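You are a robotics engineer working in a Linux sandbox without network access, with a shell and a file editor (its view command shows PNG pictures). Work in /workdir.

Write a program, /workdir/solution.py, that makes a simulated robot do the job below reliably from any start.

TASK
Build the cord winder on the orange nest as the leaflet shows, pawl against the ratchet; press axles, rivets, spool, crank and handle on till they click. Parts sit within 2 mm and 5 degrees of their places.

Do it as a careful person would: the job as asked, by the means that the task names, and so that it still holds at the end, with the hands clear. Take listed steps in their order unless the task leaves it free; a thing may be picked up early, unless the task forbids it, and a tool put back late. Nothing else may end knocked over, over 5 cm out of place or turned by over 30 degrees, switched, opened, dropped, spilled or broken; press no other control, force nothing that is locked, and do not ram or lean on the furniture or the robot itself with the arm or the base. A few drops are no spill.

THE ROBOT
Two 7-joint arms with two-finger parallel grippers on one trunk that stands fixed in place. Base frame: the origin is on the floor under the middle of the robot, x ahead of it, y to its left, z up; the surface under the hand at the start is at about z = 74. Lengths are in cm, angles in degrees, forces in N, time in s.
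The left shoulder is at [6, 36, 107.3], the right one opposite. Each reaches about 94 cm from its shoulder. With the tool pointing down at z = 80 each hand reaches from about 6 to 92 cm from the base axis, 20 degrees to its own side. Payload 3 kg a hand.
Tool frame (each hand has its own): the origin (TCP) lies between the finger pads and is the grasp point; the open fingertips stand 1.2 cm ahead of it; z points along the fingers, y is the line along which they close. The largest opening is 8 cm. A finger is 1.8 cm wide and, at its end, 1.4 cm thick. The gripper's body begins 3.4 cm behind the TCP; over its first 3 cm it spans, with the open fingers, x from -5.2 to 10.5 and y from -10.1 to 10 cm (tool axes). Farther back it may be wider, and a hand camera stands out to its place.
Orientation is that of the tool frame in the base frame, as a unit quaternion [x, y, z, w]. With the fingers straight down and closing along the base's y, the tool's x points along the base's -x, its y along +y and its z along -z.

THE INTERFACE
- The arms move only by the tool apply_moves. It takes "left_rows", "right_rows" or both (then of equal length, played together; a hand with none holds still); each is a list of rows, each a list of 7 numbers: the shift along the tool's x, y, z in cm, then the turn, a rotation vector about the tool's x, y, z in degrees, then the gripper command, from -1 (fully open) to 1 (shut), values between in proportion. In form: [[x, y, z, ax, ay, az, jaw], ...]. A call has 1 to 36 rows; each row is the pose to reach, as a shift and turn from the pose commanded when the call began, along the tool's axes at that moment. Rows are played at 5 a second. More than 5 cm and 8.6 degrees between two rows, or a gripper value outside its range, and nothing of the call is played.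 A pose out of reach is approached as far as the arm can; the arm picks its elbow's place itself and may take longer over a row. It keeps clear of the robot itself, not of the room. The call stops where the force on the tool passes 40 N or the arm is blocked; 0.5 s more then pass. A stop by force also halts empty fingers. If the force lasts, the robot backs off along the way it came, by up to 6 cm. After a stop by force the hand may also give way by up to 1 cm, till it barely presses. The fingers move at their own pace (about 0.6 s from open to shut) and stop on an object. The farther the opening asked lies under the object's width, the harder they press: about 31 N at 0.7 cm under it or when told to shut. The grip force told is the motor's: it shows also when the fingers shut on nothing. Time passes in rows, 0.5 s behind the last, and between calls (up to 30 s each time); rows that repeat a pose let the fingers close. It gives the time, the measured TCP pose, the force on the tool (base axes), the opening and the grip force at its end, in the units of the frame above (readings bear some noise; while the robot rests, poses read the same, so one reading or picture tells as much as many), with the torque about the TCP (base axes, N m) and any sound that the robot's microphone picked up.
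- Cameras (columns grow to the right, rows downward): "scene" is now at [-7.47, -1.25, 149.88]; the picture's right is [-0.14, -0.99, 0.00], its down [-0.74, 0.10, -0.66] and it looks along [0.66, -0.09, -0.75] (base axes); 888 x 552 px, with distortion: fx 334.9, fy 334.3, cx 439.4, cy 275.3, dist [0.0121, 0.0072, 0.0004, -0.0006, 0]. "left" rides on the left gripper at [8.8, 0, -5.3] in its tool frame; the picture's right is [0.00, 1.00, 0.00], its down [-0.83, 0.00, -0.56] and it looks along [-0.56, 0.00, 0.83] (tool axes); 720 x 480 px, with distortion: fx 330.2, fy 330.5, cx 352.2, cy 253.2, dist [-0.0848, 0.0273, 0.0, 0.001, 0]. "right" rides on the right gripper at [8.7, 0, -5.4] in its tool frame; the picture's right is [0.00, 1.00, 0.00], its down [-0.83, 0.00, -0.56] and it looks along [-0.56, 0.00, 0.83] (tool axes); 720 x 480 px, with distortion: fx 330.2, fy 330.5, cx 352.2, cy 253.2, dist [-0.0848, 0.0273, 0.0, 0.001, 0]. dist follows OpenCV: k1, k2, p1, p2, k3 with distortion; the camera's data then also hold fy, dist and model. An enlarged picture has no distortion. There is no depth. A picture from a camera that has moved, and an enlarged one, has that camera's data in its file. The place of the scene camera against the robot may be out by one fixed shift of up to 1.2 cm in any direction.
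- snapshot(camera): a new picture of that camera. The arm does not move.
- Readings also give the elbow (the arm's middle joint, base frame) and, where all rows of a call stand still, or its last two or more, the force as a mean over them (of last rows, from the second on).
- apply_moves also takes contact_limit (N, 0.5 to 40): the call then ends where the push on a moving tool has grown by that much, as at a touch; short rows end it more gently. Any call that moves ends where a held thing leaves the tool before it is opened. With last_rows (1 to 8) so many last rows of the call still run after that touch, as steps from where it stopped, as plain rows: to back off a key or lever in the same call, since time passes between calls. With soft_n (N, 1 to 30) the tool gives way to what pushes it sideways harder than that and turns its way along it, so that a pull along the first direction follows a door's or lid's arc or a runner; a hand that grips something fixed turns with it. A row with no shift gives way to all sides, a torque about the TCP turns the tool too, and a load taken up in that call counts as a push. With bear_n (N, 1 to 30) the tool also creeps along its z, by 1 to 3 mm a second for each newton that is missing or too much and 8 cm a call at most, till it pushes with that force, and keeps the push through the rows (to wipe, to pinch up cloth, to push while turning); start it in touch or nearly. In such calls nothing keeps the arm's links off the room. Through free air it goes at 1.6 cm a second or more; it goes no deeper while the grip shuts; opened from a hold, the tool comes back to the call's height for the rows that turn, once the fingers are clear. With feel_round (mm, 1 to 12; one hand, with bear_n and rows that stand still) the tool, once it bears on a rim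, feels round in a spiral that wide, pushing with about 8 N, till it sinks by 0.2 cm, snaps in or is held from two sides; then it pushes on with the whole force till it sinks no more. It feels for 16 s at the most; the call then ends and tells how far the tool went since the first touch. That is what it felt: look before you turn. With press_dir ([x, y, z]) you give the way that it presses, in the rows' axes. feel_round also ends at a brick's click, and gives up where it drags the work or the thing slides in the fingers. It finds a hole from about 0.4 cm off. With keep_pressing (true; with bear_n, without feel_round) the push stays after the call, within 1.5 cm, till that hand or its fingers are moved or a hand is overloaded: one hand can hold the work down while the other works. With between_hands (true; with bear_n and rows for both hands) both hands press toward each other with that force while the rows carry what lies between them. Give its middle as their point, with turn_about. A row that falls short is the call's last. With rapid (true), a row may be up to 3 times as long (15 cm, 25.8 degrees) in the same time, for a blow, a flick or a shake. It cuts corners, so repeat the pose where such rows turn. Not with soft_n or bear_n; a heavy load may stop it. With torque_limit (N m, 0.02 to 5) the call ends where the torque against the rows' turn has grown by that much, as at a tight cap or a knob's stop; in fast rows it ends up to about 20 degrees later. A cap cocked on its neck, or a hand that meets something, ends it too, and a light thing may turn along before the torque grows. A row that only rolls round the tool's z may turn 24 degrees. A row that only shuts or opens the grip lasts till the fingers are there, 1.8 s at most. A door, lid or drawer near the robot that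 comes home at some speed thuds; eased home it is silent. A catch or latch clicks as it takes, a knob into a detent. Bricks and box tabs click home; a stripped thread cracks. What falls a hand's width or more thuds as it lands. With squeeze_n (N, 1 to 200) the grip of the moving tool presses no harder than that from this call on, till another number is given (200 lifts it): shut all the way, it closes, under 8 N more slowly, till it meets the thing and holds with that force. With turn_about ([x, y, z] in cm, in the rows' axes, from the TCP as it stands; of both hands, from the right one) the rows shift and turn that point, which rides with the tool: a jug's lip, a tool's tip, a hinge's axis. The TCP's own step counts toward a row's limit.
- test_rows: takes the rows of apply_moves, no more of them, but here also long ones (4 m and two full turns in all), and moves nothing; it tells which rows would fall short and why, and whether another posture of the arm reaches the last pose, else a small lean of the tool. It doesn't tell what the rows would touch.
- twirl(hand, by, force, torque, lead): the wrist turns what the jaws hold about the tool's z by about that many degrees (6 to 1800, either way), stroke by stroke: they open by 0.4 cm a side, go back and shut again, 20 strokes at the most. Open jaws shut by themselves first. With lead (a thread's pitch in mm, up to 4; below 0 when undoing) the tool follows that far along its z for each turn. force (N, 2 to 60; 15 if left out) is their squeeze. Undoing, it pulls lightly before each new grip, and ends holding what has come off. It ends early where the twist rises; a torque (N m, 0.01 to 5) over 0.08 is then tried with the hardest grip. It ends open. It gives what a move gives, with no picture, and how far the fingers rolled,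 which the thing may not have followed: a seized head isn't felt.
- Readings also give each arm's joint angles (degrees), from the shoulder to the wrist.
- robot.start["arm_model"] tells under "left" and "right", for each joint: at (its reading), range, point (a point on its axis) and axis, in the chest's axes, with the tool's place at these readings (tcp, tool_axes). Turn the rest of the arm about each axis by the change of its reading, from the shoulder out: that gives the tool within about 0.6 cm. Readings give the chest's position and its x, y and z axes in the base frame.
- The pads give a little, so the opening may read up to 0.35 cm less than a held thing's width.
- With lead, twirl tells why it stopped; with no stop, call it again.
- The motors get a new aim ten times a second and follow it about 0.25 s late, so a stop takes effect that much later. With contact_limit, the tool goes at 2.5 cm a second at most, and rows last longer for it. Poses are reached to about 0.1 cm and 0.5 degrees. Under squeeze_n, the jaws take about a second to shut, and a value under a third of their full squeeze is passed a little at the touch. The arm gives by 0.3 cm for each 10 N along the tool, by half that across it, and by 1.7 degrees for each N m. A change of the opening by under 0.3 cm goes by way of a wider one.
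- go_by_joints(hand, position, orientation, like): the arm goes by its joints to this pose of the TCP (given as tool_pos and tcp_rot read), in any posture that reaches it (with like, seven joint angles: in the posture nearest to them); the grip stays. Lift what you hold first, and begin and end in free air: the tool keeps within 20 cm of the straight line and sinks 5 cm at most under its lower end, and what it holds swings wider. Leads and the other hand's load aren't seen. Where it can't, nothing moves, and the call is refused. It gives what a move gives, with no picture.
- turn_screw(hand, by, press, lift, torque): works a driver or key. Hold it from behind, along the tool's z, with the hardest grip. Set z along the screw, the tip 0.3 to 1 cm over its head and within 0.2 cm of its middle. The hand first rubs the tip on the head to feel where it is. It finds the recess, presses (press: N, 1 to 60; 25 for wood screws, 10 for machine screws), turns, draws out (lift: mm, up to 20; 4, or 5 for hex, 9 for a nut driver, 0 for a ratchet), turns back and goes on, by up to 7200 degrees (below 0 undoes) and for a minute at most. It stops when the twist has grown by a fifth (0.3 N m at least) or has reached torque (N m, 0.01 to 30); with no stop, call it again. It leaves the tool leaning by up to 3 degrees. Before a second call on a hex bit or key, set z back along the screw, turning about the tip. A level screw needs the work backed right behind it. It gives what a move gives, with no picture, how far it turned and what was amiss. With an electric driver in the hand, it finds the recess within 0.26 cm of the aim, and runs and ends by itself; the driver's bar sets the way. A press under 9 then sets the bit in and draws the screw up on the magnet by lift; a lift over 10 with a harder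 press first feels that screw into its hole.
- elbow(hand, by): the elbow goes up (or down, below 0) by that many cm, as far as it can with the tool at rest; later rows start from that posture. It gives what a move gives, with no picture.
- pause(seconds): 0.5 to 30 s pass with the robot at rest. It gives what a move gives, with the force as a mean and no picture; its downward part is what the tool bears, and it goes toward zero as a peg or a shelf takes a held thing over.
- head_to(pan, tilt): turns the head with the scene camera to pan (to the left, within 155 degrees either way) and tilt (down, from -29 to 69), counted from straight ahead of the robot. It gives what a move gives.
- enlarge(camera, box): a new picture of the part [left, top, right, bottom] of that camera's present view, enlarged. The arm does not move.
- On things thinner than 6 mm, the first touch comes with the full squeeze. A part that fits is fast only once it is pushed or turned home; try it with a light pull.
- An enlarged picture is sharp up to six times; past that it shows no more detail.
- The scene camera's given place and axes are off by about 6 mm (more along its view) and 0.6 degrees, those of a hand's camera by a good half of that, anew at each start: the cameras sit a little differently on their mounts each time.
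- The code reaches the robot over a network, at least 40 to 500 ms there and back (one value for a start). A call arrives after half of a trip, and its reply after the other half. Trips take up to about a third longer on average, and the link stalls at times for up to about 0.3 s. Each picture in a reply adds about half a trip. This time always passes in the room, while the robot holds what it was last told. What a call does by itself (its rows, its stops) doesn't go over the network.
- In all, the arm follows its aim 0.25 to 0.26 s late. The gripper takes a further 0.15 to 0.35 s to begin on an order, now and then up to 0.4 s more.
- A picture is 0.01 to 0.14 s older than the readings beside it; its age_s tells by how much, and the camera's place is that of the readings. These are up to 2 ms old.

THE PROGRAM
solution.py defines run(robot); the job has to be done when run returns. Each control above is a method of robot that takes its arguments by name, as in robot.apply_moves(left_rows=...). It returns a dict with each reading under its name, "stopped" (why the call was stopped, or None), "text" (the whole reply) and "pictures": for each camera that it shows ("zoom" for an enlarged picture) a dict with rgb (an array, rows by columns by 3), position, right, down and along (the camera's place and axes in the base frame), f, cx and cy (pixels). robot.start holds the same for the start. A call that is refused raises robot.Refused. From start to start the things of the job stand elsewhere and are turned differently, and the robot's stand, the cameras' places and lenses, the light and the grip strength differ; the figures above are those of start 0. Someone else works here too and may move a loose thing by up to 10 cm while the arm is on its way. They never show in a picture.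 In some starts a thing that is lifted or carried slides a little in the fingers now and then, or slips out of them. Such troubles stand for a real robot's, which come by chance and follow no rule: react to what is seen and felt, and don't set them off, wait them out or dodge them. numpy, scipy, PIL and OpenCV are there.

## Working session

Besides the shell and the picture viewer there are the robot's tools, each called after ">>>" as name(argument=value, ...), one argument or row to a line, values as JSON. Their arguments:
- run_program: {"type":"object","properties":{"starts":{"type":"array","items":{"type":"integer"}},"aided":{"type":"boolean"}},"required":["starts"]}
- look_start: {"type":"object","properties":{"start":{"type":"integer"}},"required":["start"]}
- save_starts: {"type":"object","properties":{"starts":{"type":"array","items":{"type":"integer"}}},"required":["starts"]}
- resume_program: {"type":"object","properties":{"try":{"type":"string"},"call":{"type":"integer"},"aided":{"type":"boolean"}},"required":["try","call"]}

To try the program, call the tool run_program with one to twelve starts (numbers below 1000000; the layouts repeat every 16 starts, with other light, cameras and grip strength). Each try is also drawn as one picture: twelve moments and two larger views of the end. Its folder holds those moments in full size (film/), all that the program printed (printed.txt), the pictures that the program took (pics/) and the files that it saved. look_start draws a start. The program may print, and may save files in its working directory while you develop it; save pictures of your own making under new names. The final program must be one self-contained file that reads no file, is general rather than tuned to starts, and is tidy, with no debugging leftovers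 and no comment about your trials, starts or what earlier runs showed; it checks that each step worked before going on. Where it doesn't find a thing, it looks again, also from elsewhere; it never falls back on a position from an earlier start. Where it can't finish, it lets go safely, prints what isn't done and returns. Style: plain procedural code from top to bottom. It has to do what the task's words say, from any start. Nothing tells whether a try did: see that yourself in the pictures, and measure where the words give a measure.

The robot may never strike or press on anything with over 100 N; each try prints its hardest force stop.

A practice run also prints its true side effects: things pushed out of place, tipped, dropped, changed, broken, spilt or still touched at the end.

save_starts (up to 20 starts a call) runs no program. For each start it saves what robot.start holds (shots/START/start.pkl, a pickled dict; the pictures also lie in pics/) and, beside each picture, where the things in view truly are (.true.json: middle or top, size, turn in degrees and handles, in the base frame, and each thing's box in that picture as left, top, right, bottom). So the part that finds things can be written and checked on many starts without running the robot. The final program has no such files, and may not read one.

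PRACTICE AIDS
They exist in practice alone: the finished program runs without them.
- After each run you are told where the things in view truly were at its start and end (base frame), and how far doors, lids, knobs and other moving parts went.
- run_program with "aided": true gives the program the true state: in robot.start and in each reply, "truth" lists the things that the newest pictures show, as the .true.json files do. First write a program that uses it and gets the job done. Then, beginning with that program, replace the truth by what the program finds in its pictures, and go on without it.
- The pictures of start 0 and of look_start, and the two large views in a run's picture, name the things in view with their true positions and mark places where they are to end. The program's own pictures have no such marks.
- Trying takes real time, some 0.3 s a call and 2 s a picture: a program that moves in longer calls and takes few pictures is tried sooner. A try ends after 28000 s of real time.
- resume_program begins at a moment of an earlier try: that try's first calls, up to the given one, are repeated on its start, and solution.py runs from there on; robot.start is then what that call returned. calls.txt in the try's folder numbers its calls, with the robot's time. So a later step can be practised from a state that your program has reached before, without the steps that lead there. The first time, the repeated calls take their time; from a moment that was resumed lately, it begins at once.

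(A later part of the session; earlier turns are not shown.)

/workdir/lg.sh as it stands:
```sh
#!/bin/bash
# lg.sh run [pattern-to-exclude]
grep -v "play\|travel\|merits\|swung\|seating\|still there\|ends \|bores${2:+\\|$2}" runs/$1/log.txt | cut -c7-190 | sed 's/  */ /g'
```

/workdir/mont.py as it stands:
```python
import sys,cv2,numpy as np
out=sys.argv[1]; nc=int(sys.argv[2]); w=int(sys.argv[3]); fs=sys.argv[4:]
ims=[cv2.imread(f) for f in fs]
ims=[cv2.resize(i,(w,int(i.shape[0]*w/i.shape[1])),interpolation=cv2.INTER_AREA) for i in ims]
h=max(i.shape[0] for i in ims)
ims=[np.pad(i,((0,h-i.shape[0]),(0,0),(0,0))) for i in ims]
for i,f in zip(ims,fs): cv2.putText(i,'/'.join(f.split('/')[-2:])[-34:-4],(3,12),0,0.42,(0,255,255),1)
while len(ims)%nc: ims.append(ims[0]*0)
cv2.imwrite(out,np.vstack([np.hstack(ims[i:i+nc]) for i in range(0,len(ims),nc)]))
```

```bash
cd /workdir && cat src/60_handling.py
```

```text
# ---------------------------------------------------------------- handling parts

def force(hand):
    return np.array(W["reply"].get(hand + "_mean force", W["reply"][hand + "_force"]))


def creep(hand, T, step=0.5, limit=4.0, tries=0):
    """Takes a tool to a pose in short steps that make up for its lag; False where it meets something on the way."""
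    free, lag = force(hand), np.zeros(3)
    for station in line(tool(hand), T, step) + [None] * tries:
        if station is None:
            if np.linalg.norm(tool(hand)[:3, 3] - T[:3, 3]) < 0.05:
                break
            station = T
        if play(hand, [shift(lag) @ station], contact_limit=limit)["stopped"] or np.linalg.norm(force(hand) - free) > limit + 1.5:
            return False
        lag += 0.4 * (station[:3, 3] - tool(hand)[:3, 3])
    return True


def sink(hand, T):
    """Lowers a tool toward a pose, giving way sideways, till it bears on something; tells how much too high it stays."""
    clicks = W["clicks"]
    for _ in range(40):
        push, gap = force(hand), tool(hand)[2, 3] - T[2, 3]
        log("   sink %.2f" % gap, np.round(tool(hand)[:2, 3] - T[:2, 3], 2), push, W["reply"].get("heard", ""))  #DBG
        if push[2] > 4 or W["clicks"] > clicks or gap < -0.5 or tool(hand)[2, 3] - W["aim"][hand][2, 3] > 0.65:
            break
        give = 0.015 * push[:2] * (abs(push[:2]) > 1)
        if play(hand, [shift(*give, -0.2) @ W["aim"][hand]] * 3)["stopped"]:
            break
    return tool(hand)[2, 3] - T[2, 3]


def press(hand, newtons):
    play(hand, [W["aim"][hand]] * 8, bear_n=newtons, press_dir=(-tool(hand)[2, :3]).tolist())
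    log("   press", newtons, np.round(tool(hand)[:3, 3], 2), force(hand), W["reply"].get("heard", ""))  #DBG


def ease(hand):
    """Takes the load off a tool that bears on something."""
    for _ in range(5):
        if np.linalg.norm(force(hand)) < 2.5:
            break
        play(hand, [shift(force(hand) * [0.012, 0.012, 0.035]) @ W["aim"][hand]] * 4)
        W["aim"][hand] = tool(hand)


def let_go(hand, opening):
    """Opens a gripper and draws it back."""
    part = held(hand)
    if part:
        part["pose"] = tool(hand) @ inverse(part["grip"])
        del part["hand"]
    set_jaws(hand, min(opening, 8))
    move(hand, tool(hand) @ shift(0, 0, -3.5), step=0.5)


def holds(hand, width):
    return width - 0.4 < width_of(hand) < width + 0.2


def centred(grip, planned):
    """A grip once the fingers have pushed the part into the middle."""
    return grip @ shift(0, (inverse(grip) @ planned)[1, 3], 0)


def on_nest(part):
    return (abs(apply(inverse(W["nest"]) @ part["pose"], SKIN[part["kind"]])) < [9.5, 4.4, 12]).all(1).any()


def still_there(part, hand):
    """Whether a picture from where the hand is shows a part at its known place."""
    kind, pose = part["kind"], part["pose"]
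    views = fine_patches(part, middle_of(part), [shoot(hand, middle_of(part), SIZE[kind] + 1)])
    log("still there", kind, round(agreement(kind, pose, views), 2), round(crispness(kind, pose, views, TOOTHED.get(kind)), 2))  #DBG
    score = min(agreement(kind, pose, views) + 0.25, crispness(kind, pose, views, TOOTHED.get(kind)))
    part["balks"] = 0 if score > 0.55 - 0.2 * part["balks"] else part["balks"] + 1
    return part["balks"] == 0


def grasp(part, plan):
    """Grips a part as planned, and tells whether it is held; if not, the hand draws back."""
    hand, T = plan["hand"], part["pose"] @ plan["G"]
    log("PICK", part["kind"], hand, "cost", round(plan["cost"], 2), "w", plan["width"], "lean", round(angle_between(T[:3, 2], -UP)), "tip", np.round(apply(plan["G"], [0, 0, TIP]), 2))  #DBG
    park(OTHER[hand], go)
    go(hand, T @ shift(0, 0, -3.5))
    set_jaws(hand, plan["opening"])
    if not on_nest(part) and not still_there(part, hand):
        return False
    if creep(hand, T, tries=3):
        set_jaws(hand, 0)
        if holds(hand, plan["width"]):
            grip = centred(inverse(part["pose"]) @ tool(hand), plan["G"])
            part.update(hand=hand, grip=grip, width=plan["width"], firm=plan["firm"], clicked=False, pushed=False)
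            ease(hand)
            return True
    let_go(hand, plan["opening"])
    return False


def pick(part, plan):
    if grasp(part, plan):
        part.update(lifts=part["lifts"] + 1, doubts=0)
        move(plan["hand"], shift(0, 0, 4) @ W["aim"][plan["hand"]], step=0.7)


def show(part):
    """Pictures of a held part over the bare table, from both hands."""
    hand, room, size = part["hand"], relief(), SIZE[part["kind"]]
    yaw = (115 if part["width"] > 3 else 90) * SIDE[hand]
    T = tool_frame([0, 0, 0], -yaw)
    pose = T @ inverse(part["grip"])
    lowest = min(apply(pose, SKIN[part["kind"]])[:, 2].min(), -TIP)
    spot = free_spot(4, room)
    spot[:2] = max(spot[0], 40), np.clip(spot[1], -14, 14)
    T = hover(hand, shift(spot - apply(pose, MIDDLE[part["kind"]]) * [1, 1, 0] + (4 - lowest) * UP) @ T, room)
    point = apply(T @ inverse(part["grip"]), MIDDLE[part["kind"]])
    for distance in range(20, 40, 2):
        viewer = viewpoint(point, distance, yaw, 26)
        if gap_between(apply(viewer, gripper_skin(8)), apply(T, bulk(hand))) > 3.5 and reachable(OTHER[hand], viewer):
            break
    go(OTHER[hand], viewer, room)
    set_jaws(OTHER[hand], 8.0)
    wait()
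    return [shoot(camera, point, size + 1.5) for camera in (hand, OTHER[hand])]


def coverage(kind, pose, views):
    """The area of a shape in the pictures that looks like the part, less what does not; steel mirrors anything."""
    insides = [view["like"][paint(np.zeros(view["like"].shape, np.uint8), view, SHAPE[kind], pose, 1) > 0] for view in views]
    return sum(np.maximum(inside, -0.4 if kind == "axle" else -1).sum() for inside in insides) * views[0]["cell"] ** 2


def pose_in_hand(part, views):
    """The pose of a held part in some pictures, and how well they agree with it."""
    kind, T = part["kind"], views[0]["hands"][0][0]
    taken = T @ inverse(part["grip"])
    sliding = np.c_[T[:3, [0, 2]].T, np.zeros((2, 3))]
    if kind not in ROUND or kind in TOOTHED:
        sliding = np.vstack([sliding, np.r_[0, 0, 0, taken[:3, 2]]] + [np.r_[T[:3, 1], 0, 0, 0]] * (kind not in ROUND))
    swinging = np.vstack([sliding, np.r_[0, 0, 0, T[:3, 1]]]) if SIZE[kind] < 2.2 else np.eye(6)
    rough = patches(kind, apply(taken, MIDDLE[kind]), views, 0.02 + 0.008 * SIZE[kind], but=part)
    poses = [max((T @ shift(x, 0, z + 0.5) @ turn([0, angle, 0]) @ shift(0, 0, -0.5) @ inverse(part["grip"])
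                  for x in np.arange(-0.6, 0.7, 0.2) for z in np.arange(-0.2, 1.7, 0.2)), key=lambda pose: coverage(kind, pose, rough))
             for angle in (0, -10, 10, -22, 22, -36, 36, -52, 52, -70, 70, 90)]
    poses = [taken, poses[0]] * 2 + sorted(poses[1:], key=lambda pose: -coverage(kind, pose, rough))[:3]
    freedoms = [sliding] * 2 + [swinging] * 5
    poses = [fit(kind, pose, rough, (0.3, 0.2, 0.2), freedom, True) for pose, freedom in zip(poses, freedoms)]
    fine = fine_patches(part, apply(max(poses, key=lambda pose: coverage(kind, pose, rough)), MIDDLE[kind]), views)
    poses = [fit_teeth(kind, fit(kind, pose, fine, FINE, freedom, True), fine, freedom) for pose, freedom in zip(poses, freedoms)]
    areas = np.array([coverage(kind, pose, rough) for pose in poses])
    swung = np.array([angle_between(pose[:3, 2], taken[:3, 2]) for pose in poses])
    x, _, z = np.array([(pose - taken)[:3] @ np.r_[MIDDLE[kind], 1] @ T[:3, :3] for pose in poses]).T
    doubts = np.interp(swung, [0, 0.2, 30], [0, 0.25, 0.3] if kind in SLIM else [0, 0.03, 0.12]) + 0.12 * abs(x) + 0.04 * abs(z) + 0.25 * np.maximum(-z, 0)
    edges = [crispness(kind, pose, fine, TOOTHED.get(kind)) for pose in poses]
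    pose = poses[np.argmax(areas / max(areas.max(), 0.5) + edges - doubts)]
    log("swung", swung.round(1), areas.round(2), np.round(edges, 2))  #DBG
    part["fine"] = fine  #DBG
    return pose, (agreement(kind, pose, fine) + crispness(kind, pose, fine)) / 2


def examine(part):
    """Measures how a part lies in the fingers."""
    hand = part["hand"]
    views = show(part)
    pose, score = pose_in_hand(part, views)
    log_hand(part, pose, score, views)  #DBG
    if score > 0.35:
        part["grip"] = inverse(pose) @ views[0]["hands"][0][0]
    part["grip"] = from_above(part["kind"], part["grip"])


def set_down(part):
    """Stands a held part on a free stretch of the table."""
    hand, room = part["hand"], relief()
    poses, costs = release_costs(part, part["grip"], part["width"], room, free_spot(SIZE[part["kind"]], room))
    cost, T = cheapest(hand, poses, costs[hand])
    if T is None:
        raise Trouble(f"there is no place to set the {part['kind']} down")
    log("SET DOWN", part["kind"], round(cost, 2), np.round(T[:3, 3], 1))  #DBG
    hover(hand, T, room)
    if creep(hand, shift(0, 0, 0.25) @ T, 0.8):
        creep(hand, shift(0, 0, -0.04) @ T, 0.1, 2)
    let_go(hand, part["width"] + 1)


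def hand_over(part, seat):
    """Passes a part to the other hand in a grip that suits its seat, and tells whether there is such a grip."""
    hand, taker, room = part["hand"], OTHER[part["hand"]], relief()
    cost, G, width = second_grip(part["grip"], taking_grips(part["kind"], seat, room)[taker], side_view_of_gripper())
    log("HANDOVER", part["kind"], round(cost, 2), width)  #DBG
    if cost == np.inf:
        return False
    pose = meeting_pose(hand, part["grip"], G, free_spot(2, room))
    park(taker, go)
    go(hand, pose @ part["grip"], room)
    wait()
    T = tool(hand) @ inverse(part["grip"]) @ G
    go(taker, T @ shift(0, 0, -7), room)
    set_jaws(taker, width + 1.6)
    if holds(hand, part["width"]) and creep(taker, T, tries=3):
        set_jaws(taker, 0)
        if holds(taker, width):
            grip = centred(part["grip"] @ inverse(tool(hand)) @ tool(taker), G)
            part.update(hand=taker, grip=grip, width=width, firm=True)
    leaver = OTHER[part["hand"]]
    set_jaws(leaver, max(width, part["width"]) + 1.6)
    move(leaver, tool(leaver) @ shift(0, 0, -7), step=0.7)
    park(leaver, go)
    return True


def swung_cover(pose, end, length):
    """The pose of the cover after one of its ends has been pulled so far toward the robot."""
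    pivot = pose @ shift(-4 * end, 0, 0)
    return pivot @ spin(-np.sign(pose[0, 1]) * end * np.degrees(length / 9.5)) @ inverse(pivot) @ pose


def plan_dragging(part):
    """The best way to hook the fingertips behind an end of the cover and to pull it away from the leaflet, or None."""
    pose, room, without, best = part["pose"], relief(), relief(part), {"cost": np.inf}
    away = -np.sign(pose[0, 1]) * pose[:3, 1]
    near_side = SKIN["cover"][SKIN["cover"][:, 1] * pose[0, 1] < 0]
    for end in (-1, 1):
        ways = np.array(list(product((5.5, 6.8), (1.2, 1.45), (0, -15, 15, -28, 28), (10, 14, 17, 20, 23, 26, -30, -34, -38, -43),
                                     (1.1, 0.8, 0.6))))
        T = np.array([tool_frame(apply(pose, [along * end, 0, HEIGHT["cover"]]) - away * (2.9 + behind + abs(yaw) / 50),
                                 wrap(heading(pose) + 90, 180) + yaw + 180 * (pitch < 0), pitch) @ shift(0, 0, depth - TIP)
                      for along, behind, yaw, pitch, depth in ways])
        costs = {hand: cost + abs(ways[:, 2]) / 25 + ways[:, 0] / 3 - ways[:, 4] for hand, cost in seat_costs(T, 0, room).items()}
        possible = np.minimum(*costs.values()) < np.inf
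        T, costs = T[possible], {hand: cost[possible] for hand, cost in costs.items()}
        for length in np.arange(0.5, 4.6, 0.5):
            if headroom(apply(swung_cover(pose, end, length), near_side), without[0.4]) < -0.3:
                break
            blocked = room_cost(shift(away * (length + 0.3)) @ T, (0,), without) == np.inf
            for hand in SIDE:
                costs[hand][blocked] = np.inf
                cost, start = cheapest(hand, T, costs[hand] - 2 * length + 0.5 * end * pose[:3, 0] @ W["board"][:3, 1], best["cost"])
                if length >= 2 and cost < best["cost"]:
                    best = dict(cost=cost, hand=hand, T=start, length=length, away=away, after=partial(swung_cover, pose, end))
    return best if "hand" in best else None


def fingertip_poses(body):
    """Poses of the shut fingertips behind some points that rest on z = 0, for a push along x, and their costs."""
    tips, top, poses, costs = np.vstack(fingers(FINGER_SKIN, 0)), body[:, 2].max(), [], []
    for yaw, pitch, height in product(range(0, 360, 45), (0, 12, 24, -13, -26, -39), (0.16, 0.45, 0.75, 1.15)):
        T = tool_frame([0, 0, 0], yaw, pitch)
        T[2, 3] = height - apply(T, tips)[:, 2].min()
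        x, y, z = apply(T, tips).T
        if height < top - 0.3:
            back, touching = body[:, 0].min() - 0.35 - x[z < top + 0.1].max(), y[z < max(0.7 * top, height + 0.1)]
            for aside in (-touching.min(), -touching.max(), -touching.mean(), 0.3 - touching.min(), -0.3 - touching.max()):
                poses.append(shift(back, aside, 0) @ T)
                costs.append(height + abs(aside + touching.mean()))
    return np.array(poses), np.array(costs)


def plan_nudging(part):
    """The best way to push a part with the shut fingertips to where it has more room, or None."""
    pose, room, without, best = part["pose"], relief(), relief(part, (0, 0.1, 0.2, 0.4, 0.8)), {"cost": np.inf}
    body, middle = apply(pose, SKIN[part["kind"]]), middle_of(part)
    floor = body[:, 2].min()
    space = cv2.distanceTransform(np.uint8(abs(without[0.1] - floor) < 0.3), cv2.DIST_L2, 3) / 10
    core = body + (middle - body) * [0.3, 0.3, 0]
    for angle in ANY:
        frame = shift(*middle[:2], floor) @ spin(heading(W["nest"]) + angle)
        if headroom(core + frame[:3, 0] * 0.8, without[0]) < -0.3:
            continue
        poses, awkward = fingertip_poses(apply(inverse(frame), body))
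        away, T = frame[:3, 0], frame @ poses
        costs = seat_costs(T, 0, room)
        left = np.flatnonzero(np.minimum(*costs.values()) < np.inf)
        for length in np.arange(0.8, 15, 0.7):
            left = left[room_cost(shift(away * (length + 0.35)) @ T[left], (0,), without) < np.inf]
            if not len(left) or headroom(core + away * length, without[0]) < -0.3:
                break
            gain = 4 * min(space[cells(middle + away * length)] - SIZE[part["kind"]], 2.5) + np.cos(np.radians(angle) + 2 * part["nudges"])
            for hand in SIDE:
                cost, start = cheapest(hand, T[left], (costs[hand] + awkward)[left] + 0.1 * length - gain, best["cost"])
                if cost < best["cost"]:
                    best = dict(cost=cost, hand=hand, T=start, length=length, away=away, after=partial(shifted, pose, away))
    return best if "hand" in best else None


def shifted(pose, away, length):
    return shift(away * length) @ pose


def drag(part, plan):
    """Moves a part over the bench with the shut fingertips, as planned."""
    hand, T, away = plan["hand"], plan["T"], plan["away"]
    log("DRAG", part["kind"], round(plan["length"], 1), np.round(away, 2), hand, np.round(T[:3, 3], 1), np.round(T[:3, 2], 2))  #DBG
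    part["nudges"] += 1
    park(OTHER[hand], go)
    go(hand, T @ shift(0, 0, -4))
    set_jaws(hand, 0)
    if creep(hand, T, tries=2):
        move(hand, shift(away * (plan["length"] + 0.3)) @ T, step=0.3, contact_limit=8)
        part["pose"] = plan["after"](max((tool(hand) - T)[:3, 3] @ away - 0.3, 0))
    move(hand, shift(-0.3 * away) @ tool(hand) @ shift(0, 0, -4), step=0.7)
```

```bash
cd /workdir && cat src/70_assembly.py
```

```text
# ---------------------------------------------------------------- seating a part

# Each step with its seat in the frame of the case, and the height over the seat at which a part meets its hole or shaft.
STEPS = [("case", (0, 0, 0))] + [("axle", (*at, 0.38)) for at in BOSSES] \
    + [(kind, (*BOSSES[k], 1.23)) for kind, k in (("blue", 0), ("yellow", 2), ("pawl", 3), ("green", 1))] \
    + [("spacer", (*BOSSES[k], 2.53)) for k in (1, 3)] + [("cover", (0, 0, 1.0))] + [("rivet", (*at, 2.7)) for at in POSTS] \
    + [("crank", (*BOSSES[0], 3.85)), ("spool", (*BOSSES[2], 3.85)), ("handle", (*CRANK_PIN, 1.6))]
ENTRY = {"case": 0.85, "axle": 0.62, "blue": 2.55, "yellow": 2.55, "green": 2.55, "pawl": 2.55, "spacer": 1.25, "cover": 1.55,
         "rivet": 1.0, "crank": 1.1, "spool": 1.1, "handle": 1.15}
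CLICKING = ("axle", "rivet", "crank", "spool", "handle")
PAWL_OUT, PAWL_IN = -9, 1
MESHING_TURNS = {"green": PITCH["green"] * np.array([1, -1, 0.3, 1.3, -0.3, -1.3, 0.5, -0.5, 1.5, -0.7, 0.7]), "pawl": [-3, 3]}


def seating_pose(part, seat):
    """The best tool pose for seating a held part, or None where its grip does not allow it."""
    T = seat @ spins(np.arange(0, 359, TURN_STEP.get(part["kind"], 15))) @ part["grip"]
    costs = seat_costs(shift(0, 0, 0.15) @ T, part["width"], relief())[part["hand"]]
    log("seating", part["kind"], round(costs.min(), 2))  #DBG
    return cheapest(part["hand"], T, costs, 5)[1] if part["firm"] else None


def threaded(kind, gap):
    """Whether a part that is so much too high has found its hole or shaft."""
    return gap < ENTRY[kind] - min(0.35, ENTRY[kind] / 4)


def press_home(hand, kind, T):
    """Presses harder and harder till a click, or till a part without one is down; tells how much too high it stays."""
    clicks = W["clicks"]
    for newtons in (16, 23, 30):
        gap = tool(hand)[2, 3] - T[2, 3]
        if W["clicks"] > clicks or (gap < 0.15 and kind not in CLICKING) or (newtons > 16 and not threaded(kind, gap)):
            break
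        press(hand, newtons)
    ease(hand)
    return tool(hand)[2, 3] - T[2, 3]


def lower(part, T):
    """Lowers a held part as far as it goes toward its seat, and tells how much too high it stays."""
    hand, kind, clicks = part["hand"], part["kind"], W["clicks"]
    gap = sink(hand, T)
    if kind in CLICKING and W["clicks"] == clicks and gap < ENTRY[kind] + 0.25 or kind in ("case", "cover") and gap < 0.5:
        gap = press_home(hand, kind, T)
    part["clicked"] = W["clicks"] > clicks
    log("LOWER", kind, round(gap, 2), part["clicked"])  #DBG
    return gap


def lower_again(part, T, rise):
    """Lifts a held part a little and lowers it toward another pose."""
    hand = part["hand"]
    above = shift(0, 0, tool(hand)[2, 3] - T[2, 3] + rise) @ T
    move(hand, shift(0, 0, rise) @ tool(hand), above, step=0.5)
    creep(hand, above, tries=2)
    return lower(part, T)


def turned(T, seat, angle):
    return seat @ spin(angle) @ inverse(seat) @ T


def swing_in(pawl, seat):
    """Turns the held pawl on its axle till it lies against the ratchet."""
    hand = pawl["hand"]
    angle = PAWL_IN - heading(inverse(seat) @ tool(hand) @ inverse(pawl["grip"]))
    play(hand, [turned(W["aim"][hand], seat, angle * min(k / 6, 1)) for k in range(1, 9)])


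def mount(part, seat, home):
    """Puts a held part on its seat; it stays in the hand where it does not find its hole or shaft."""
    hand, kind, room = part["hand"], part["kind"], relief()
    T = first = turned(home, seat, PAWL_OUT * (kind == "pawl"))
    hover(hand, shift(0, 0, ENTRY[kind] + 1.2) @ T, room)
    creep(hand, shift(0, 0, ENTRY[kind] + 0.25) @ T, 0.8, tries=3)
    gap = lower(part, T)
    for angle in (0, 180, 60, 240, 120, 300):
        if not part["clicked"] and not threaded(kind, gap) and gap < ENTRY[kind] + 0.25:
            T = shift(apply(spin(angle), [0.18, 0, 0])) @ first
            gap = lower_again(part, T, 0.3)
    if not part["clicked"] and not threaded(kind, gap):
        move(hand, shift(0, 0, 3) @ tool(hand), step=0.5)
        return
    first = shift((tool(hand) - T)[:3, 3] * [1, 1, 0]) @ T
    for angle in MESHING_TURNS.get(kind, []):
        T = turned(first, seat, angle)
        if 0.2 < gap < 0.75 and room_cost(shift(0, 0, 0.15) @ T[None], (part["width"],), room) < 2:
            gap = lower_again(part, T, 0.45)
    ease(hand)
    if kind == "pawl":
        swing_in(part, seat)
    part["felt"] = part["clicked"] if kind in CLICKING else gap < 0.2
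    log("MOUNTED", kind, round(gap, 2), part["felt"])  #DBG
    let_go(hand, part["width"] + 0.7)


def push_down(part, seat):
    """Presses on top of a part that sits on its seat but is not home."""
    kind, clicks = part["kind"], W["clicks"]
    height = {"case": 1.0, "crank": 1.6}.get(kind, HEIGHT[kind])
    log("PUSH DOWN", kind)  #DBG
    room, top = relief(), apply(part["pose"], height * UP)
    poses = np.array([tool_frame(top + (TIP + 0.4) * UP, yaw) for yaw in ANY])
    costs = seat_costs(poses, 0, room)
    hand = min(SIDE, key=lambda name: costs[name].min())
    part["pushed"], T = True, cheapest(hand, poses, costs[hand])[1]
    if T is None:
        return
    hover(hand, T, room)
    set_jaws(hand, 0)
    creep(hand, T, 0.8, tries=2)
    T[2, 3] = seat[2, 3] + height + TIP
    sink(hand, T)
    gap = press_home(hand, kind, T) if W["clicks"] == clicks else 0
    part["pose"][2, 3] = seat[2, 3] + gap
    part["felt"] = W["clicks"] > clicks if kind in CLICKING else gap < 0.15
    move(hand, shift(0, 0, 3) @ tool(hand), step=0.7)


def the(kind):
    return next(part for part in W["parts"] if part["kind"] == kind)


def seat_of(kind, at):
    """The seat of a step; the handle's is taken a little to the side on which the ratchet holds the crank."""
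    return the("crank")["pose"] @ shift(at) @ shift(-0.04, 0, 0) if kind == "handle" else W["case"] @ shift(at)


def seen_on_seat(part, seat, views):
    """How a part lies against its seat in the pictures of the nest, and how well they agree with that."""
    kind = part["kind"]
    fine = fine_patches(part, apply(seat, MIDDLE[kind]), views)
    pose = fit_teeth(kind, fit(kind, seat, fine, (0.3, 0.2) + FINE, LEVEL, True), fine, LEVEL)
    part["fine"] = fine; log("SITS", kind, np.round((inverse(seat) @ pose)[:3, 3], 2), round(heading(inverse(seat) @ pose), 1), "agree %.2f crisp %.2f" % (agreement(kind, pose, fine), crispness(kind, pose, fine, TOOTHED.get(kind))), versus_truth(kind, pose)); record("seat", part, pose, len(views))  #DBG
    return inverse(seat) @ pose, (agreement(kind, pose, fine) + crispness(kind, pose, fine, TOOTHED.get(kind))) / 2


def near_seat(offset, height):
    return np.linalg.norm(offset[:2, 3]) < 0.3 and -0.3 < offset[2, 3] < height and tilt_of(offset) < 10


def accept(part, seat, offset, views):
    """Counts a part as seated, keeps the pictures for later comparison, and measures anew where the case is."""
    angle = heading(offset) * (part["kind"] not in ("case", "cover"))
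    if part["kind"] == "crank":
        angle = np.degrees(apply(offset, (*CRANK_PIN, 2))[0] / -CRANK_PIN[1])
    part["seat"] = inverse(W["case"]) @ seat @ spin(angle)
    W["before"] = [{key: value for key, value in view.items() if key != "change"} for view in views]
    fine = fine_patches(the("case"), middle_of(the("case")), W["before"])
    found = fit("case", W["case"], fine, (0.2,) + FINE, FLAT, True)
    log("CASE", np.round((inverse(W["nest"]) @ found)[:3, 3], 3), round(heading(inverse(W["nest"]) @ found), 2), round(merit("case", found, fine), 2), round(crispness("case", found, fine), 2), versus_truth("case", found))  #DBG
    if np.linalg.norm((found - W["nest"])[:2, 3]) < 0.35:
        W["case"] = found
    for part in W["parts"]:
        if "seat" in part:
            part["pose"] = W["case"] @ part["seat"]


def set_pawl(pawl):
    """Turns the seated pawl back against the ratchet where the pictures show that it has swung."""
    pawl["checked"], seat = True, pawl["pose"] @ spin(-heading(pawl["seat"]))
    for _ in range(3):
        seen = {angle: seen_on_seat(pawl, seat @ spin(angle), W["before"]) for angle in (0, PAWL_OUT)}
        angle = max(seen, key=lambda start: seen[start][1])
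        angle += heading(seen[angle][0])
        log("PAWL at", round(angle, 1))  #DBG
        pawl["pose"] = seat @ spin(angle)
        plan = not -3 < angle < 3.5 and plan_direct(pawl, seat, relief(pawl))
        if not plan:
            break
        if grasp(pawl, plan):
            swing_in(pawl, seat)
            let_go(plan["hand"], plan["width"] + 0.7)
        W["before"] = [{key: value for key, value in view.items() if key != "change"} for view in nest_views()]


# ---------------------------------------------------------------- the job

def loose_parts():
    return [part for part in W["parts"] if "seat" not in part and part["pose"] is not None]


def hands_clear():
    for hand in sorted(SIDE, key=lambda name: -tool(name)[2, 3]):
        park(hand, go if "ground" in W else travel)


def search_bench():
    """Looks for the parts whose places are not known, in turn on the nest and over the whole bench."""
    W["searches"] += 1
    if "before" in W and W["searches"] % 2:
        find_parts(nest_views())
    else:
        hands_clear()
        views = survey()
        for part in loose_parts():
            if "before" not in W or not on_nest(part):
                part["pose"] = None
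        if "board" not in W:
            set_white(views)
            find_leaflet(views)
            map_ground()
        find_parts(views)
    log("FOUND", " ".join(p["kind"] + (" MISSING" if p["pose"] is None else " %.2f" % p["score"]) for p in W["parts"] if "seat" not in p))  #DBG


def locate(part, views):
    """Measures a loose part, and tells whether it is where it was thought to be."""
    pose, score = measure(part, views)
    log("LOCATE", part["kind"], round(score, 2), np.round(pose[:3, 3], 2), round(tilt_of(pose)), versus_truth(part["kind"], pose)); record("near", part, pose, len(views))  #DBG
    enough = 0.25 if "change" in views[0] else {"case": 0.75, "cover": 0.6}.get(part["kind"], 0.5) - 0.08 * part["doubts"]
    part.update(pose=pose if score > enough else None, felt=False)
    part["doubts"] += score <= enough
    return score > enough


def make_room(part):
    """Takes up what is in the way of a part that cannot be gripped where it lies, or moves it with the fingertips."""
    plan = part["kind"] == "cover" and not on_nest(part) and plan_dragging(part)
    if plan:
        return drag(part, plan)
    own = apply(part["pose"], SKIN[part["kind"]])
    gaps = [(gap_between(own, apply(other["pose"], SKIN[other["kind"]])), other) for other in loose_parts() if other is not part]
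    for gap, other in sorted(gaps, key=lambda entry: entry[0] + 2 * entry[1]["lifts"]):
        if gap + 2 * other["lifts"] < 6 and plan_shifting(other, relief(other), 20) and locate(other, close_views(other)):
            plan = plan_shifting(other, relief(other), 20)
            if plan:
                return pick(other, plan)
    plan = plan_nudging(part)
    if not plan:
        raise Trouble(f"the {part['kind']} cannot be gripped where it lies")
    drag(part, plan)


def take_up(part, seat):
    """Takes a part up for a seat or, with none, to set it aside."""
    room = relief(part)
    plan = seat is not None and (plan_direct(part, seat, room) or plan_shifting(part, room, 6) or plan_handover(part, seat, room))
    plan = plan or plan_shifting(part, room, 20)
    if plan:
        pick(part, plan)
    else:
        make_room(part)


def deliver(part, seat):
    """Brings a held part nearer to a seat or, with none, sets it aside."""
    examine(part)
    home = None if seat is None else seating_pose(part, seat)
    if home is not None and part["misses"] < 2:
        part["misses"] += 1
        return mount(part, seat, home)
    part["misses"] = 0
    stands = release_pose(part["kind"], part["grip"], part["width"])[0] < 6
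    if seat is None or stands or not hand_over(part, seat):
        set_down(part)


def advance(kind, at):
    """Does the next thing that a step needs, and tells whether the step is done."""
    if kind == "spacer" and "checked" not in the("pawl"):
        set_pawl(the("pawl"))
    loose = loose_parts()
    carried = [part for part in loose if "hand" in part]
    wanted = [part for part in loose if part["kind"] == kind]
    lost = sum(part["pose"] is None for part in W["parts"])
    if not carried and (not wanted or lost and W["searches"] < 2):
        search_bench()
        return False
    seat = seat_of(kind, at)
    blocking = [part for part in loose if on_nest(part)]
    part = min(carried or blocking or wanted,
               key=lambda part: (not part.get("felt"), part["kind"] == kind, np.linalg.norm(middle_of(part) - seat[:3, 3])))
    if carried:
        deliver(part, seat if part["kind"] == kind and not any(other is not part for other in blocking) else None)
        return False
    views = nest_views() if blocking and ("before" in W or part.get("felt")) else close_views(part)
    if part["kind"] == kind and part.get("felt"):
        offset, score = seen_on_seat(part, seat, views)
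        if score > 0.48 and near_seat(offset, 0.2) or score > 0.3 and kind in CLICKING:
            accept(part, seat, offset, views)
            return True
    if not locate(part, views):
        return False
    offset = inverse(seat) @ part["pose"]
    on_seat = part["kind"] == kind and (kind in ROUND or abs(heading(offset)) < 15)
    if on_seat and near_seat(offset, ENTRY[kind]) and not part.get("pushed"):
        push_down(part, seat)
    elif on_seat and near_seat(offset, 0.2):
        accept(part, seat, offset, nest_views())
        return True
    else:
        take_up(part, seat if part["kind"] == kind else None)
    return False


def recover():
    """Draws both hands back from whatever they were at."""
    wait()
    for hand in SIDE:
        W["aim"][hand] = tool(hand)
        if gap_between(*(apply(tool(name), gripper_skin(width_of(name))) for name in SIDE)) < 3:
            move(hand, tool(hand) @ shift(0, 0, -5), step=0.7)
    for hand in SIDE:
        if tool(hand)[2, 3] < W["table"] + 14:
            move(hand, shift(0, 0, 5) @ tool(hand), step=0.7)


def install(kind, at):
    """Carries out one step, with new tries after whatever goes wrong."""
    W["searches"], troubles = 0, []
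    for _ in range(45):
        try:
            if troubles and troubles[-1] is not None:
                recover()
            troubles.append(None)
            if advance(kind, at):
                return
        except Exception as trouble:
            log("TROUBLE", repr(trouble), "" if isinstance(trouble, Trouble) else __import__("traceback").format_exc())  #DBG
            troubles.append(trouble)
        if W["searches"] > 7 or sum(trouble is not None for trouble in troubles) > 6:
            break
    raise Trouble(next((str(trouble) for trouble in troubles[::-1] if trouble), f"the {kind} is lost or does not go in"))


def prepare():
    W["nest"] = W["case"] = calibrate(find_nest())
    W["table"] = W["nest"][2, 3] - PLATE
    W["parts"] = [{"kind": kind, "pose": None, "lifts": 0, "doubts": 0, "balks": 0, "misses": 0, "nudges": 0} for kind in COUNT for _ in range(COUNT[kind])]


def finish():
    """Sets down whatever is still held and takes both hands clear."""
    for action in [recover] + [lambda part=part: set_down(part) for part in loose_parts() if "hand" in part] + [hands_clear]:
        try:
            action()
        except Exception as trouble:
            print(f"While clearing the hands: {trouble}.")


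def run(robot):
    begin(robot)
    left = list(STEPS)
    try:
        prepare()
        while left:
            install(*left[0])
            left.pop(0)
        print("The cord winder is built.")
    except Exception as trouble:
        print(f"Stopped: {trouble}. Not fitted: {', '.join(kind for kind, _ in left)}.")
    finish()
```

```bash
cd /workdir && ls runs/027_start45 | head -80; ./lg.sh 027_start45 "sink\|press\|RSS\|CHECKP\|calib" | cut -c1-150 | head -90
```

```text
calls.txt
crash.pkl
film
film.png
log.txt
o036_near_green.jpg
o036_near_green.pkl
o038_hand_green.jpg
o038_hand_green.pkl
o041_near_spool.jpg
o041_near_spool.pkl
o043_hand_spool.jpg
o043_hand_spool.pkl
o046_near_case.jpg
o046_near_case.pkl
o049_hand_case.jpg
o049_hand_case.pkl
o052_near_case.jpg
o052_near_case.pkl
o055_hand_case.jpg
o055_hand_case.pkl
o058_near_case.jpg
o058_near_case.pkl
o061_hand_case.jpg
o061_hand_case.pkl
o064_near_case.jpg
o064_near_case.pkl
o067_hand_case.jpg
o067_hand_case.pkl
o070_near_case.jpg
o070_near_case.pkl
o073_hand_case.jpg
o073_hand_case.pkl
o076_near_case.jpg
o076_near_case.pkl
o079_hand_case.jpg
o079_hand_case.pkl
o082_near_case.jpg
o082_near_case.pkl
o085_hand_case.jpg
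o085_hand_case.pkl
o088_near_case.jpg
o088_near_case.pkl
o091_hand_case.jpg
o091_hand_case.pkl
o094_near_case.jpg
o094_near_case.pkl
o097_hand_case.jpg
o097_hand_case.pkl
o100_near_case.jpg
o100_near_case.pkl
o103_hand_case.jpg
o103_hand_case.pkl
o106_near_case.jpg
o106_near_case.pkl
o109_hand_case.jpg
o109_hand_case.pkl
o112_near_case.jpg
o112_near_case.pkl
o115_hand_case.jpg
o115_hand_case.pkl
o118_near_case.jpg
o118_near_case.pkl
o121_hand_case.jpg
o121_hand_case.pkl
o124_near_case.jpg
o124_near_case.pkl
o127_hand_case.jpg
o127_hand_case.pkl
o130_near_case.jpg
o130_near_case.pkl
o133_hand_case.jpg
o133_hand_case.pkl
o136_near_case.jpg
o136_near_case.pkl
o139_hand_case.jpg
o139_hand_case.pkl
o142_near_case.jpg
o142_near_case.pkl
o145_hand_case.jpg
 69 v17] nest [69.00509239 -3.48604452 75.24785063] -89.98085445519317
 132 v33] FOUND case 1.01 spool 0.99 blue 0.97 green 0.91 yellow 0.99 handle 0.99 spacer 0.94 spacer 0.91 cover 0.91 crank 0.94 pawl 0.94 rivet 0.93 r
 176 v36] LOCATE green 0.74 [67.9 -8.28 75.22] 0 TRUTH d [-0. 0.02 0.08] tilt 0.0/0 yaw -90.9/20.0
 176 v36] PICK green right cost 1.29 w 4.18 lean 0 tip [0. 0. 0.3]
 206 v38] IN HAND green score 0.75 moved(tool) [-0.009 0. -0.082] [-0. -0. 0.2] TRUTH d [0. 0.01 0.14] tilt 0.3/1 yaw 39.9/151.0
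 206 v38] SET DOWN green 0.04 [51.5 0.4 75.5]
 240 v41] LOCATE spool 0.88 [71.98 1.01 75.25] 0 
 240 v41] PICK spool left cost 0.56 w 4.4 lean 0 tip [0. 0. 0.35]
 265 v43] IN HAND spool score 0.96 moved(tool) [-0.005 0.021 0.074] [ 0.8 -2.8 -1.7] 
 265 v43] SET DOWN spool 0.06 [53. -8.1 75.7]
 293 v46] LOCATE case 0.97 [84.89 15.65 74.05] 0 TRUTH d [-0.01 -0.05 0.05] tilt 0.0/0 yaw 78.5/78.0
 293 v46] PICK case left cost 2.42 w 1.0 lean 30 tip [-6.88 1.47 1.52]
 325 v49] IN HAND case score 0.93 moved(tool) [-0.009 0.022 -0.005] [ 0.1 -0. -0.1] TRUTH d [-0.01 0.07 -0.01] tilt 30.0/30 yaw 167.0/167.0
 325 v49] SET DOWN case 0.57 [58.6 14.4 78. ]
 361 v52] LOCATE case 0.88 [57.03 7.56 74.05] 0 TRUTH d [ 0.03 -0.04 -0.25] tilt 0.0/2 yaw -90.3/-90.0
 361 v52] PICK case right cost 1.19 w 5.8 lean 0 tip [-0. 0. 0.25]
 390 v55] IN HAND case score 0.93 moved(tool) [ 0.003 -0.011 -0.283] [ 1.2 2.2 -0.3] TRUTH d [-0.05 0.02 -0.01] tilt 2.1/2 yaw -65.1/-65.0
 390 v55] SET DOWN case 0.15 [56.9 7.5 75.6]
 428 v58] LOCATE case 0.86 [56.93 7.56 74.05] 0 TRUTH d [ 0.03 -0.04 -0.25] tilt 0.0/2 yaw -89.8/-90.0
 428 v58] PICK case right cost 1.19 w 5.8 lean 0 tip [-0. 0. 0.25]
 459 v61] IN HAND case score 0.93 moved(tool) [ 0.029 -0.009 -0.324] [ 1.2 1.8 -0.3] TRUTH d [-0.03 -0.01 0.02] tilt 2.1/2 yaw -65.1/-65.0
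 459 v61] SET DOWN case 0.15 [56.9 7.6 75.6]
 497 v64] LOCATE case 0.87 [56.92 7.53 74.05] 0 TRUTH d [ 0.02 0.03 -0.25] tilt 0.0/2 yaw -89.8/-90.0
 497 v64] PICK case right cost 1.19 w 5.8 lean 0 tip [-0. 0. 0.25]
 528 v67] IN HAND case score 0.93 moved(tool) [ 0.01 0.003 -0.317] [ 1.2 1.8 -0.2] TRUTH d [-0.01 -0. 0.04] tilt 2.4/3 yaw -65.0/-65.0
 528 v67] SET DOWN case 0.15 [56.9 7.5 75.6]
 565 v70] LOCATE case 0.86 [56.98 7.47 74.05] 0 TRUTH d [ 0.08 -0.03 -0.25] tilt 0.0/2 yaw -90.2/-90.0
 565 v70] PICK case right cost 1.19 w 5.8 lean 0 tip [-0. 0. 0.25]
 597 v73] IN HAND case score 0.93 moved(tool) [ 0.055 0.018 -0.29 ] [ 0.7 2. -0.1] TRUTH d [-0.01 -0.04 0.09] tilt 2.2/2 yaw -65.1/-65.0
 597 v73] SET DOWN case 0.15 [56.9 7.6 75.7]
 636 v76] LOCATE case 0.86 [57.02 7.52 74.05] 0 TRUTH d [ 0.02 0.02 -0.25] tilt 0.0/2 yaw -89.9/-90.0
 636 v76] PICK case right cost 1.19 w 5.8 lean 0 tip [-0. 0. 0.25]
 667 v79] IN HAND case score 0.93 moved(tool) [ 0.056 -0.02 -0.306] [ 0.9 2. -0.2] TRUTH d [-0. 0.02 0.02] tilt 1.9/2 yaw -65.1/-65.0
 667 v79] SET DOWN case 0.15 [56.9 7.6 75.6]
 708 v82] LOCATE case 0.88 [56.91 7.53 74.05] 0 TRUTH d [ 0.01 0.03 -0.25] tilt 0.0/2 yaw -90.1/-90.0
 708 v82] PICK case right cost 1.19 w 5.8 lean 0 tip [-0. 0. 0.25]
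 742 v85] IN HAND case score 0.93 moved(tool) [ 0.013 0.015 -0.309] [ 1.6 1.8 -0.3] TRUTH d [-0.02 -0.01 0.09] tilt 2.4/2 yaw -64.7/-65.0
 742 v85] SET DOWN case 0.15 [56.9 7.6 75.6]
 779 v88] LOCATE case 0.86 [57.04 7.5 74.05] 0 TRUTH d [ 0.04 0. -0.25] tilt 0.0/2 yaw -90.1/-90.0
 779 v88] PICK case right cost 1.19 w 5.8 lean 0 tip [-0. 0. 0.25]
 809 v91] IN HAND case score 0.93 moved(tool) [-0.011 0.019 -0.296] [ 0.9 2.1 -0.1] TRUTH d [-0.02 -0.03 -0.02] tilt 2.1/2 yaw -64.9/-65.0
 809 v91] SET DOWN case 0.15 [56.9 7.5 75.7]
 849 v94] LOCATE case 0.86 [56.91 7.41 74.05] 0 TRUTH d [ 0.01 0.01 -0.25] tilt 0.0/2 yaw -90.3/-90.0
 849 v94] PICK case right cost 1.19 w 5.8 lean 0 tip [-0. 0. 0.25]
 880 v97] IN HAND case score 0.93 moved(tool) [ 0.028 0.003 -0.295] [0.5 2. 0.1] TRUTH d [-0.04 0.02 0.05] tilt 2.0/2 yaw -65.0/-65.0
 880 v97] SET DOWN case 0.15 [56.9 7.5 75.6]
 920 v100] LOCATE case 0.87 [56.96 7.56 74.05] 0 TRUTH d [ 0.06 0.06 -0.25] tilt 0.0/2 yaw -90.1/-90.0
 920 v100] PICK case right cost 1.19 w 5.8 lean 0 tip [-0. 0. 0.25]
 950 v103] IN HAND case score 0.93 moved(tool) [-0.024 -0.019 -0.302] [ 1.2 1.9 -0.1] TRUTH d [-0.03 0.03 0.04] tilt 2.2/2 yaw -64.6/-65.0
 950 v103] SET DOWN case 0.15 [56.9 7.5 75.6]
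 989 v106] LOCATE case 0.88 [56.9 7.46 74.05] 0 TRUTH d [ 0. -0.04 -0.25] tilt 0.0/2 yaw -90.3/-90.0
 989 v106] PICK case right cost 1.19 w 5.8 lean 0 tip [-0. 0. 0.25]
 1019 v109] IN HAND case score 0.93 moved(tool) [-0.017 0.015 -0.287] [ 0.9 2. -0. ] TRUTH d [-0.02 0.04 0. ] tilt 2.3/2 yaw -65.2/-65.0
 1019 v109] SET DOWN case 0.15 [56.9 7.5 75.7]
 1058 v112] LOCATE case 0.88 [56.94 7.45 74.05] 0 TRUTH d [ 0.04 -0.05 -0.25] tilt 0.0/2 yaw -89.9/-90.0
 1058 v112] PICK case right cost 1.19 w 5.8 lean 0 tip [-0. 0. 0.25]
 1090 v115] IN HAND case score 0.93 moved(tool) [ 0.028 -0.008 -0.322] [ 1. 1.8 -0.4] TRUTH d [0.04 0.01 0.08] tilt 2.3/2 yaw -64.8/-65.0
 1090 v115] SET DOWN case 0.15 [56.9 7.5 75.7]
 1129 v118] LOCATE case 0.89 [56.88 7.61 74.05] 0 TRUTH d [ 0.08 0.01 -0.25] tilt 0.0/2 yaw -90.0/-90.0
 1129 v118] PICK case right cost 1.19 w 5.8 lean 0 tip [-0. 0. 0.25]
 1160 v121] IN HAND case score 0.93 moved(tool) [ 0.028 0.012 -0.29 ] [ 1. 1.9 -0.1] TRUTH d [-0.02 -0.03 0.07] tilt 2.1/2 yaw -65.2/-65.0
 1160 v121] SET DOWN case 0.15 [56.9 7.5 75.7]
 1199 v124] LOCATE case 0.85 [56.96 7.56 74.05] 0 TRUTH d [ 0.06 -0.04 -0.25] tilt 0.0/2 yaw -89.8/-90.0
 1199 v124] PICK case right cost 1.19 w 5.8 lean 0 tip [-0. 0. 0.25]
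 1232 v127] IN HAND case score 0.9 moved(tool) [ 0.028 0.014 -0.274] [ 0.7 1.9 -0.1] TRUTH d [-0.04 -0.01 0.02] tilt 2.0/2 yaw -65.1/-65.0
 1232 v127] SET DOWN case 0.15 [56.9 7.5 75.7]
 1272 v130] LOCATE case 0.86 [56.92 7.52 74.05] 0 TRUTH d [ 0.02 0.02 -0.25] tilt 0.0/2 yaw -90.2/-90.0
 1272 v130] PICK case right cost 1.19 w 5.8 lean 0 tip [-0. 0. 0.25]
 1303 v133] IN HAND case score 0.93 moved(tool) [ 0.053 -0.012 -0.313] [ 0.6 2.1 -0. ] TRUTH d [ 0.03 -0.02 -0.01] tilt 1.7/2 yaw -65.2/-65.0
 1303 v133] SET DOWN case 0.15 [56.9 7.5 75.6]
 1344 v136] LOCATE case 0.87 [56.93 7.53 74.05] 0 TRUTH d [ 0.03 0.03 -0.25] tilt 0.0/2 yaw -90.1/-90.0
 1344 v136] PICK case right cost 1.19 w 5.8 lean 0 tip [-0. 0. 0.25]
 1375 v139] IN HAND case score 0.93 moved(tool) [ 0.032 0.014 -0.288] [0.6 2.1 0. ] TRUTH d [-0.04 -0. -0. ] tilt 1.9/2 yaw -65.2/-65.0
 1375 v139] SET DOWN case 0.15 [56.9 7.5 75.7]
 1416 v142] LOCATE case 0.86 [56.93 7.54 74.05] 0 TRUTH d [ 0.03 0.04 -0.25] tilt 0.0/2 yaw -90.4/-90.0
 1416 v142] PICK case right cost 1.19 w 5.8 lean 0 tip [-0. 0. 0.25]
 1445 v145] IN HAND case score 0.93 moved(tool) [ 0.069 -0.009 -0.296] [ 0.8 2. -0.2] TRUTH d [ 0.01 -0.01 0.05] tilt 2.0/2 yaw -64.9/-65.0
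 1445 v145] SET DOWN case 0.15 [56.9 7.6 75.7]
 1484 v148] LOCATE case 0.86 [56.94 7.57 74.05] 0 TRUTH d [ 0.04 -0.03 -0.25] tilt 0.0/2 yaw -89.9/-90.0
 1484 v148] PICK case right cost 1.19 w 5.8 lean 0 tip [-0. 0. 0.25]
 1514 v151] IN HAND case score 0.93 moved(tool) [ 0.048 -0.025 -0.302] [ 1. 1.9 -0. ] TRUTH d [0.01 0.01 0.07] tilt 2.0/2 yaw -64.7/-65.0
 1514 v151] SET DOWN case 0.15 [56.9 7.6 75.7]
 1552 v154] LOCATE case 0.86 [56.92 7.57 74.05] 0 TRUTH d [ 0.02 -0.03 -0.25] tilt 0.0/2 yaw -90.1/-90.0
 1552 v154] PICK case right cost 1.19 w 5.8 lean 0 tip [-0. 0. 0.25]
 1582 v157] IN HAND case score 0.93 moved(tool) [-0.005 -0.005 -0.32 ] [ 1.2 1.9 -0.2] TRUTH d [0.02 0.04 0.08] tilt 2.3/2 yaw -65.1/-65.0
 1582 v157] SET DOWN case 0.15 [56.9 7.5 75.7]
 1621 v160] LOCATE case 0.87 [56.93 7.5 74.05] 0 TRUTH d [ 0.03 0. -0.25] tilt 0.0/2 yaw -90.0/-90.0
 1621 v160] PICK case right cost 1.19 w 5.8 lean 0 tip [-0. 0. 0.25]
 1653 v163] IN HAND case score 0.93 moved(tool) [ 0.026 0.012 -0.315] [0.7 2.1 0. ] TRUTH d [-0.01 0.03 -0.01] tilt 2.1/2 yaw -65.2/-65.0
 1653 v163] SET DOWN case 0.15 [56.9 7.5 75.6]
```

```bash
cd /workdir && python3 mont.py pics/a.png 2 1500 runs/027_start45/o052_near_case.jpg runs/027_start45/o055_hand_case.jpg runs/027_start45/o046_near_case.jpg runs/027_start45/o049_hand_case.jpg; sed -n 1,400p runs/027_start45/log.txt | grep -n "seating\|SET DOWN case\|PICK case" | head; ls runs/027_start45/film
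```

```text
179:[ 337   293 v46] PICK case left cost 2.42 w 1.0 lean 30 tip [-6.88  1.47  1.52]
199:[ 364   325 v49] seating case inf
200:[ 364   325 v49] SET DOWN case 0.57 [58.6 14.4 78. ]
224:[ 394   361 v52] PICK case right cost 1.19 w 5.8 lean 0 tip [-0.    0.    0.25]
246:[ 419   390 v55] seating case inf
247:[ 419   390 v55] SET DOWN case 0.15 [56.9  7.5 75.6]
271:[ 448   428 v58] PICK case right cost 1.19 w 5.8 lean 0 tip [-0.    0.    0.25]
293:[ 475   459 v61] seating case inf
294:[ 475   459 v61] SET DOWN case 0.15 [56.9  7.6 75.6]
319:[ 508   497 v64] PICK case right cost 1.19 w 5.8 lean 0 tip [-0.    0.    0.25]
00_0s.png
01_52s.png
02_94s.png
03_184s.png
04_288s.png
05_396s.png
06_607s.png
07_791s.png
08_977s.png
09_1205s.png
10_1411s.png
11_1681s.png
```

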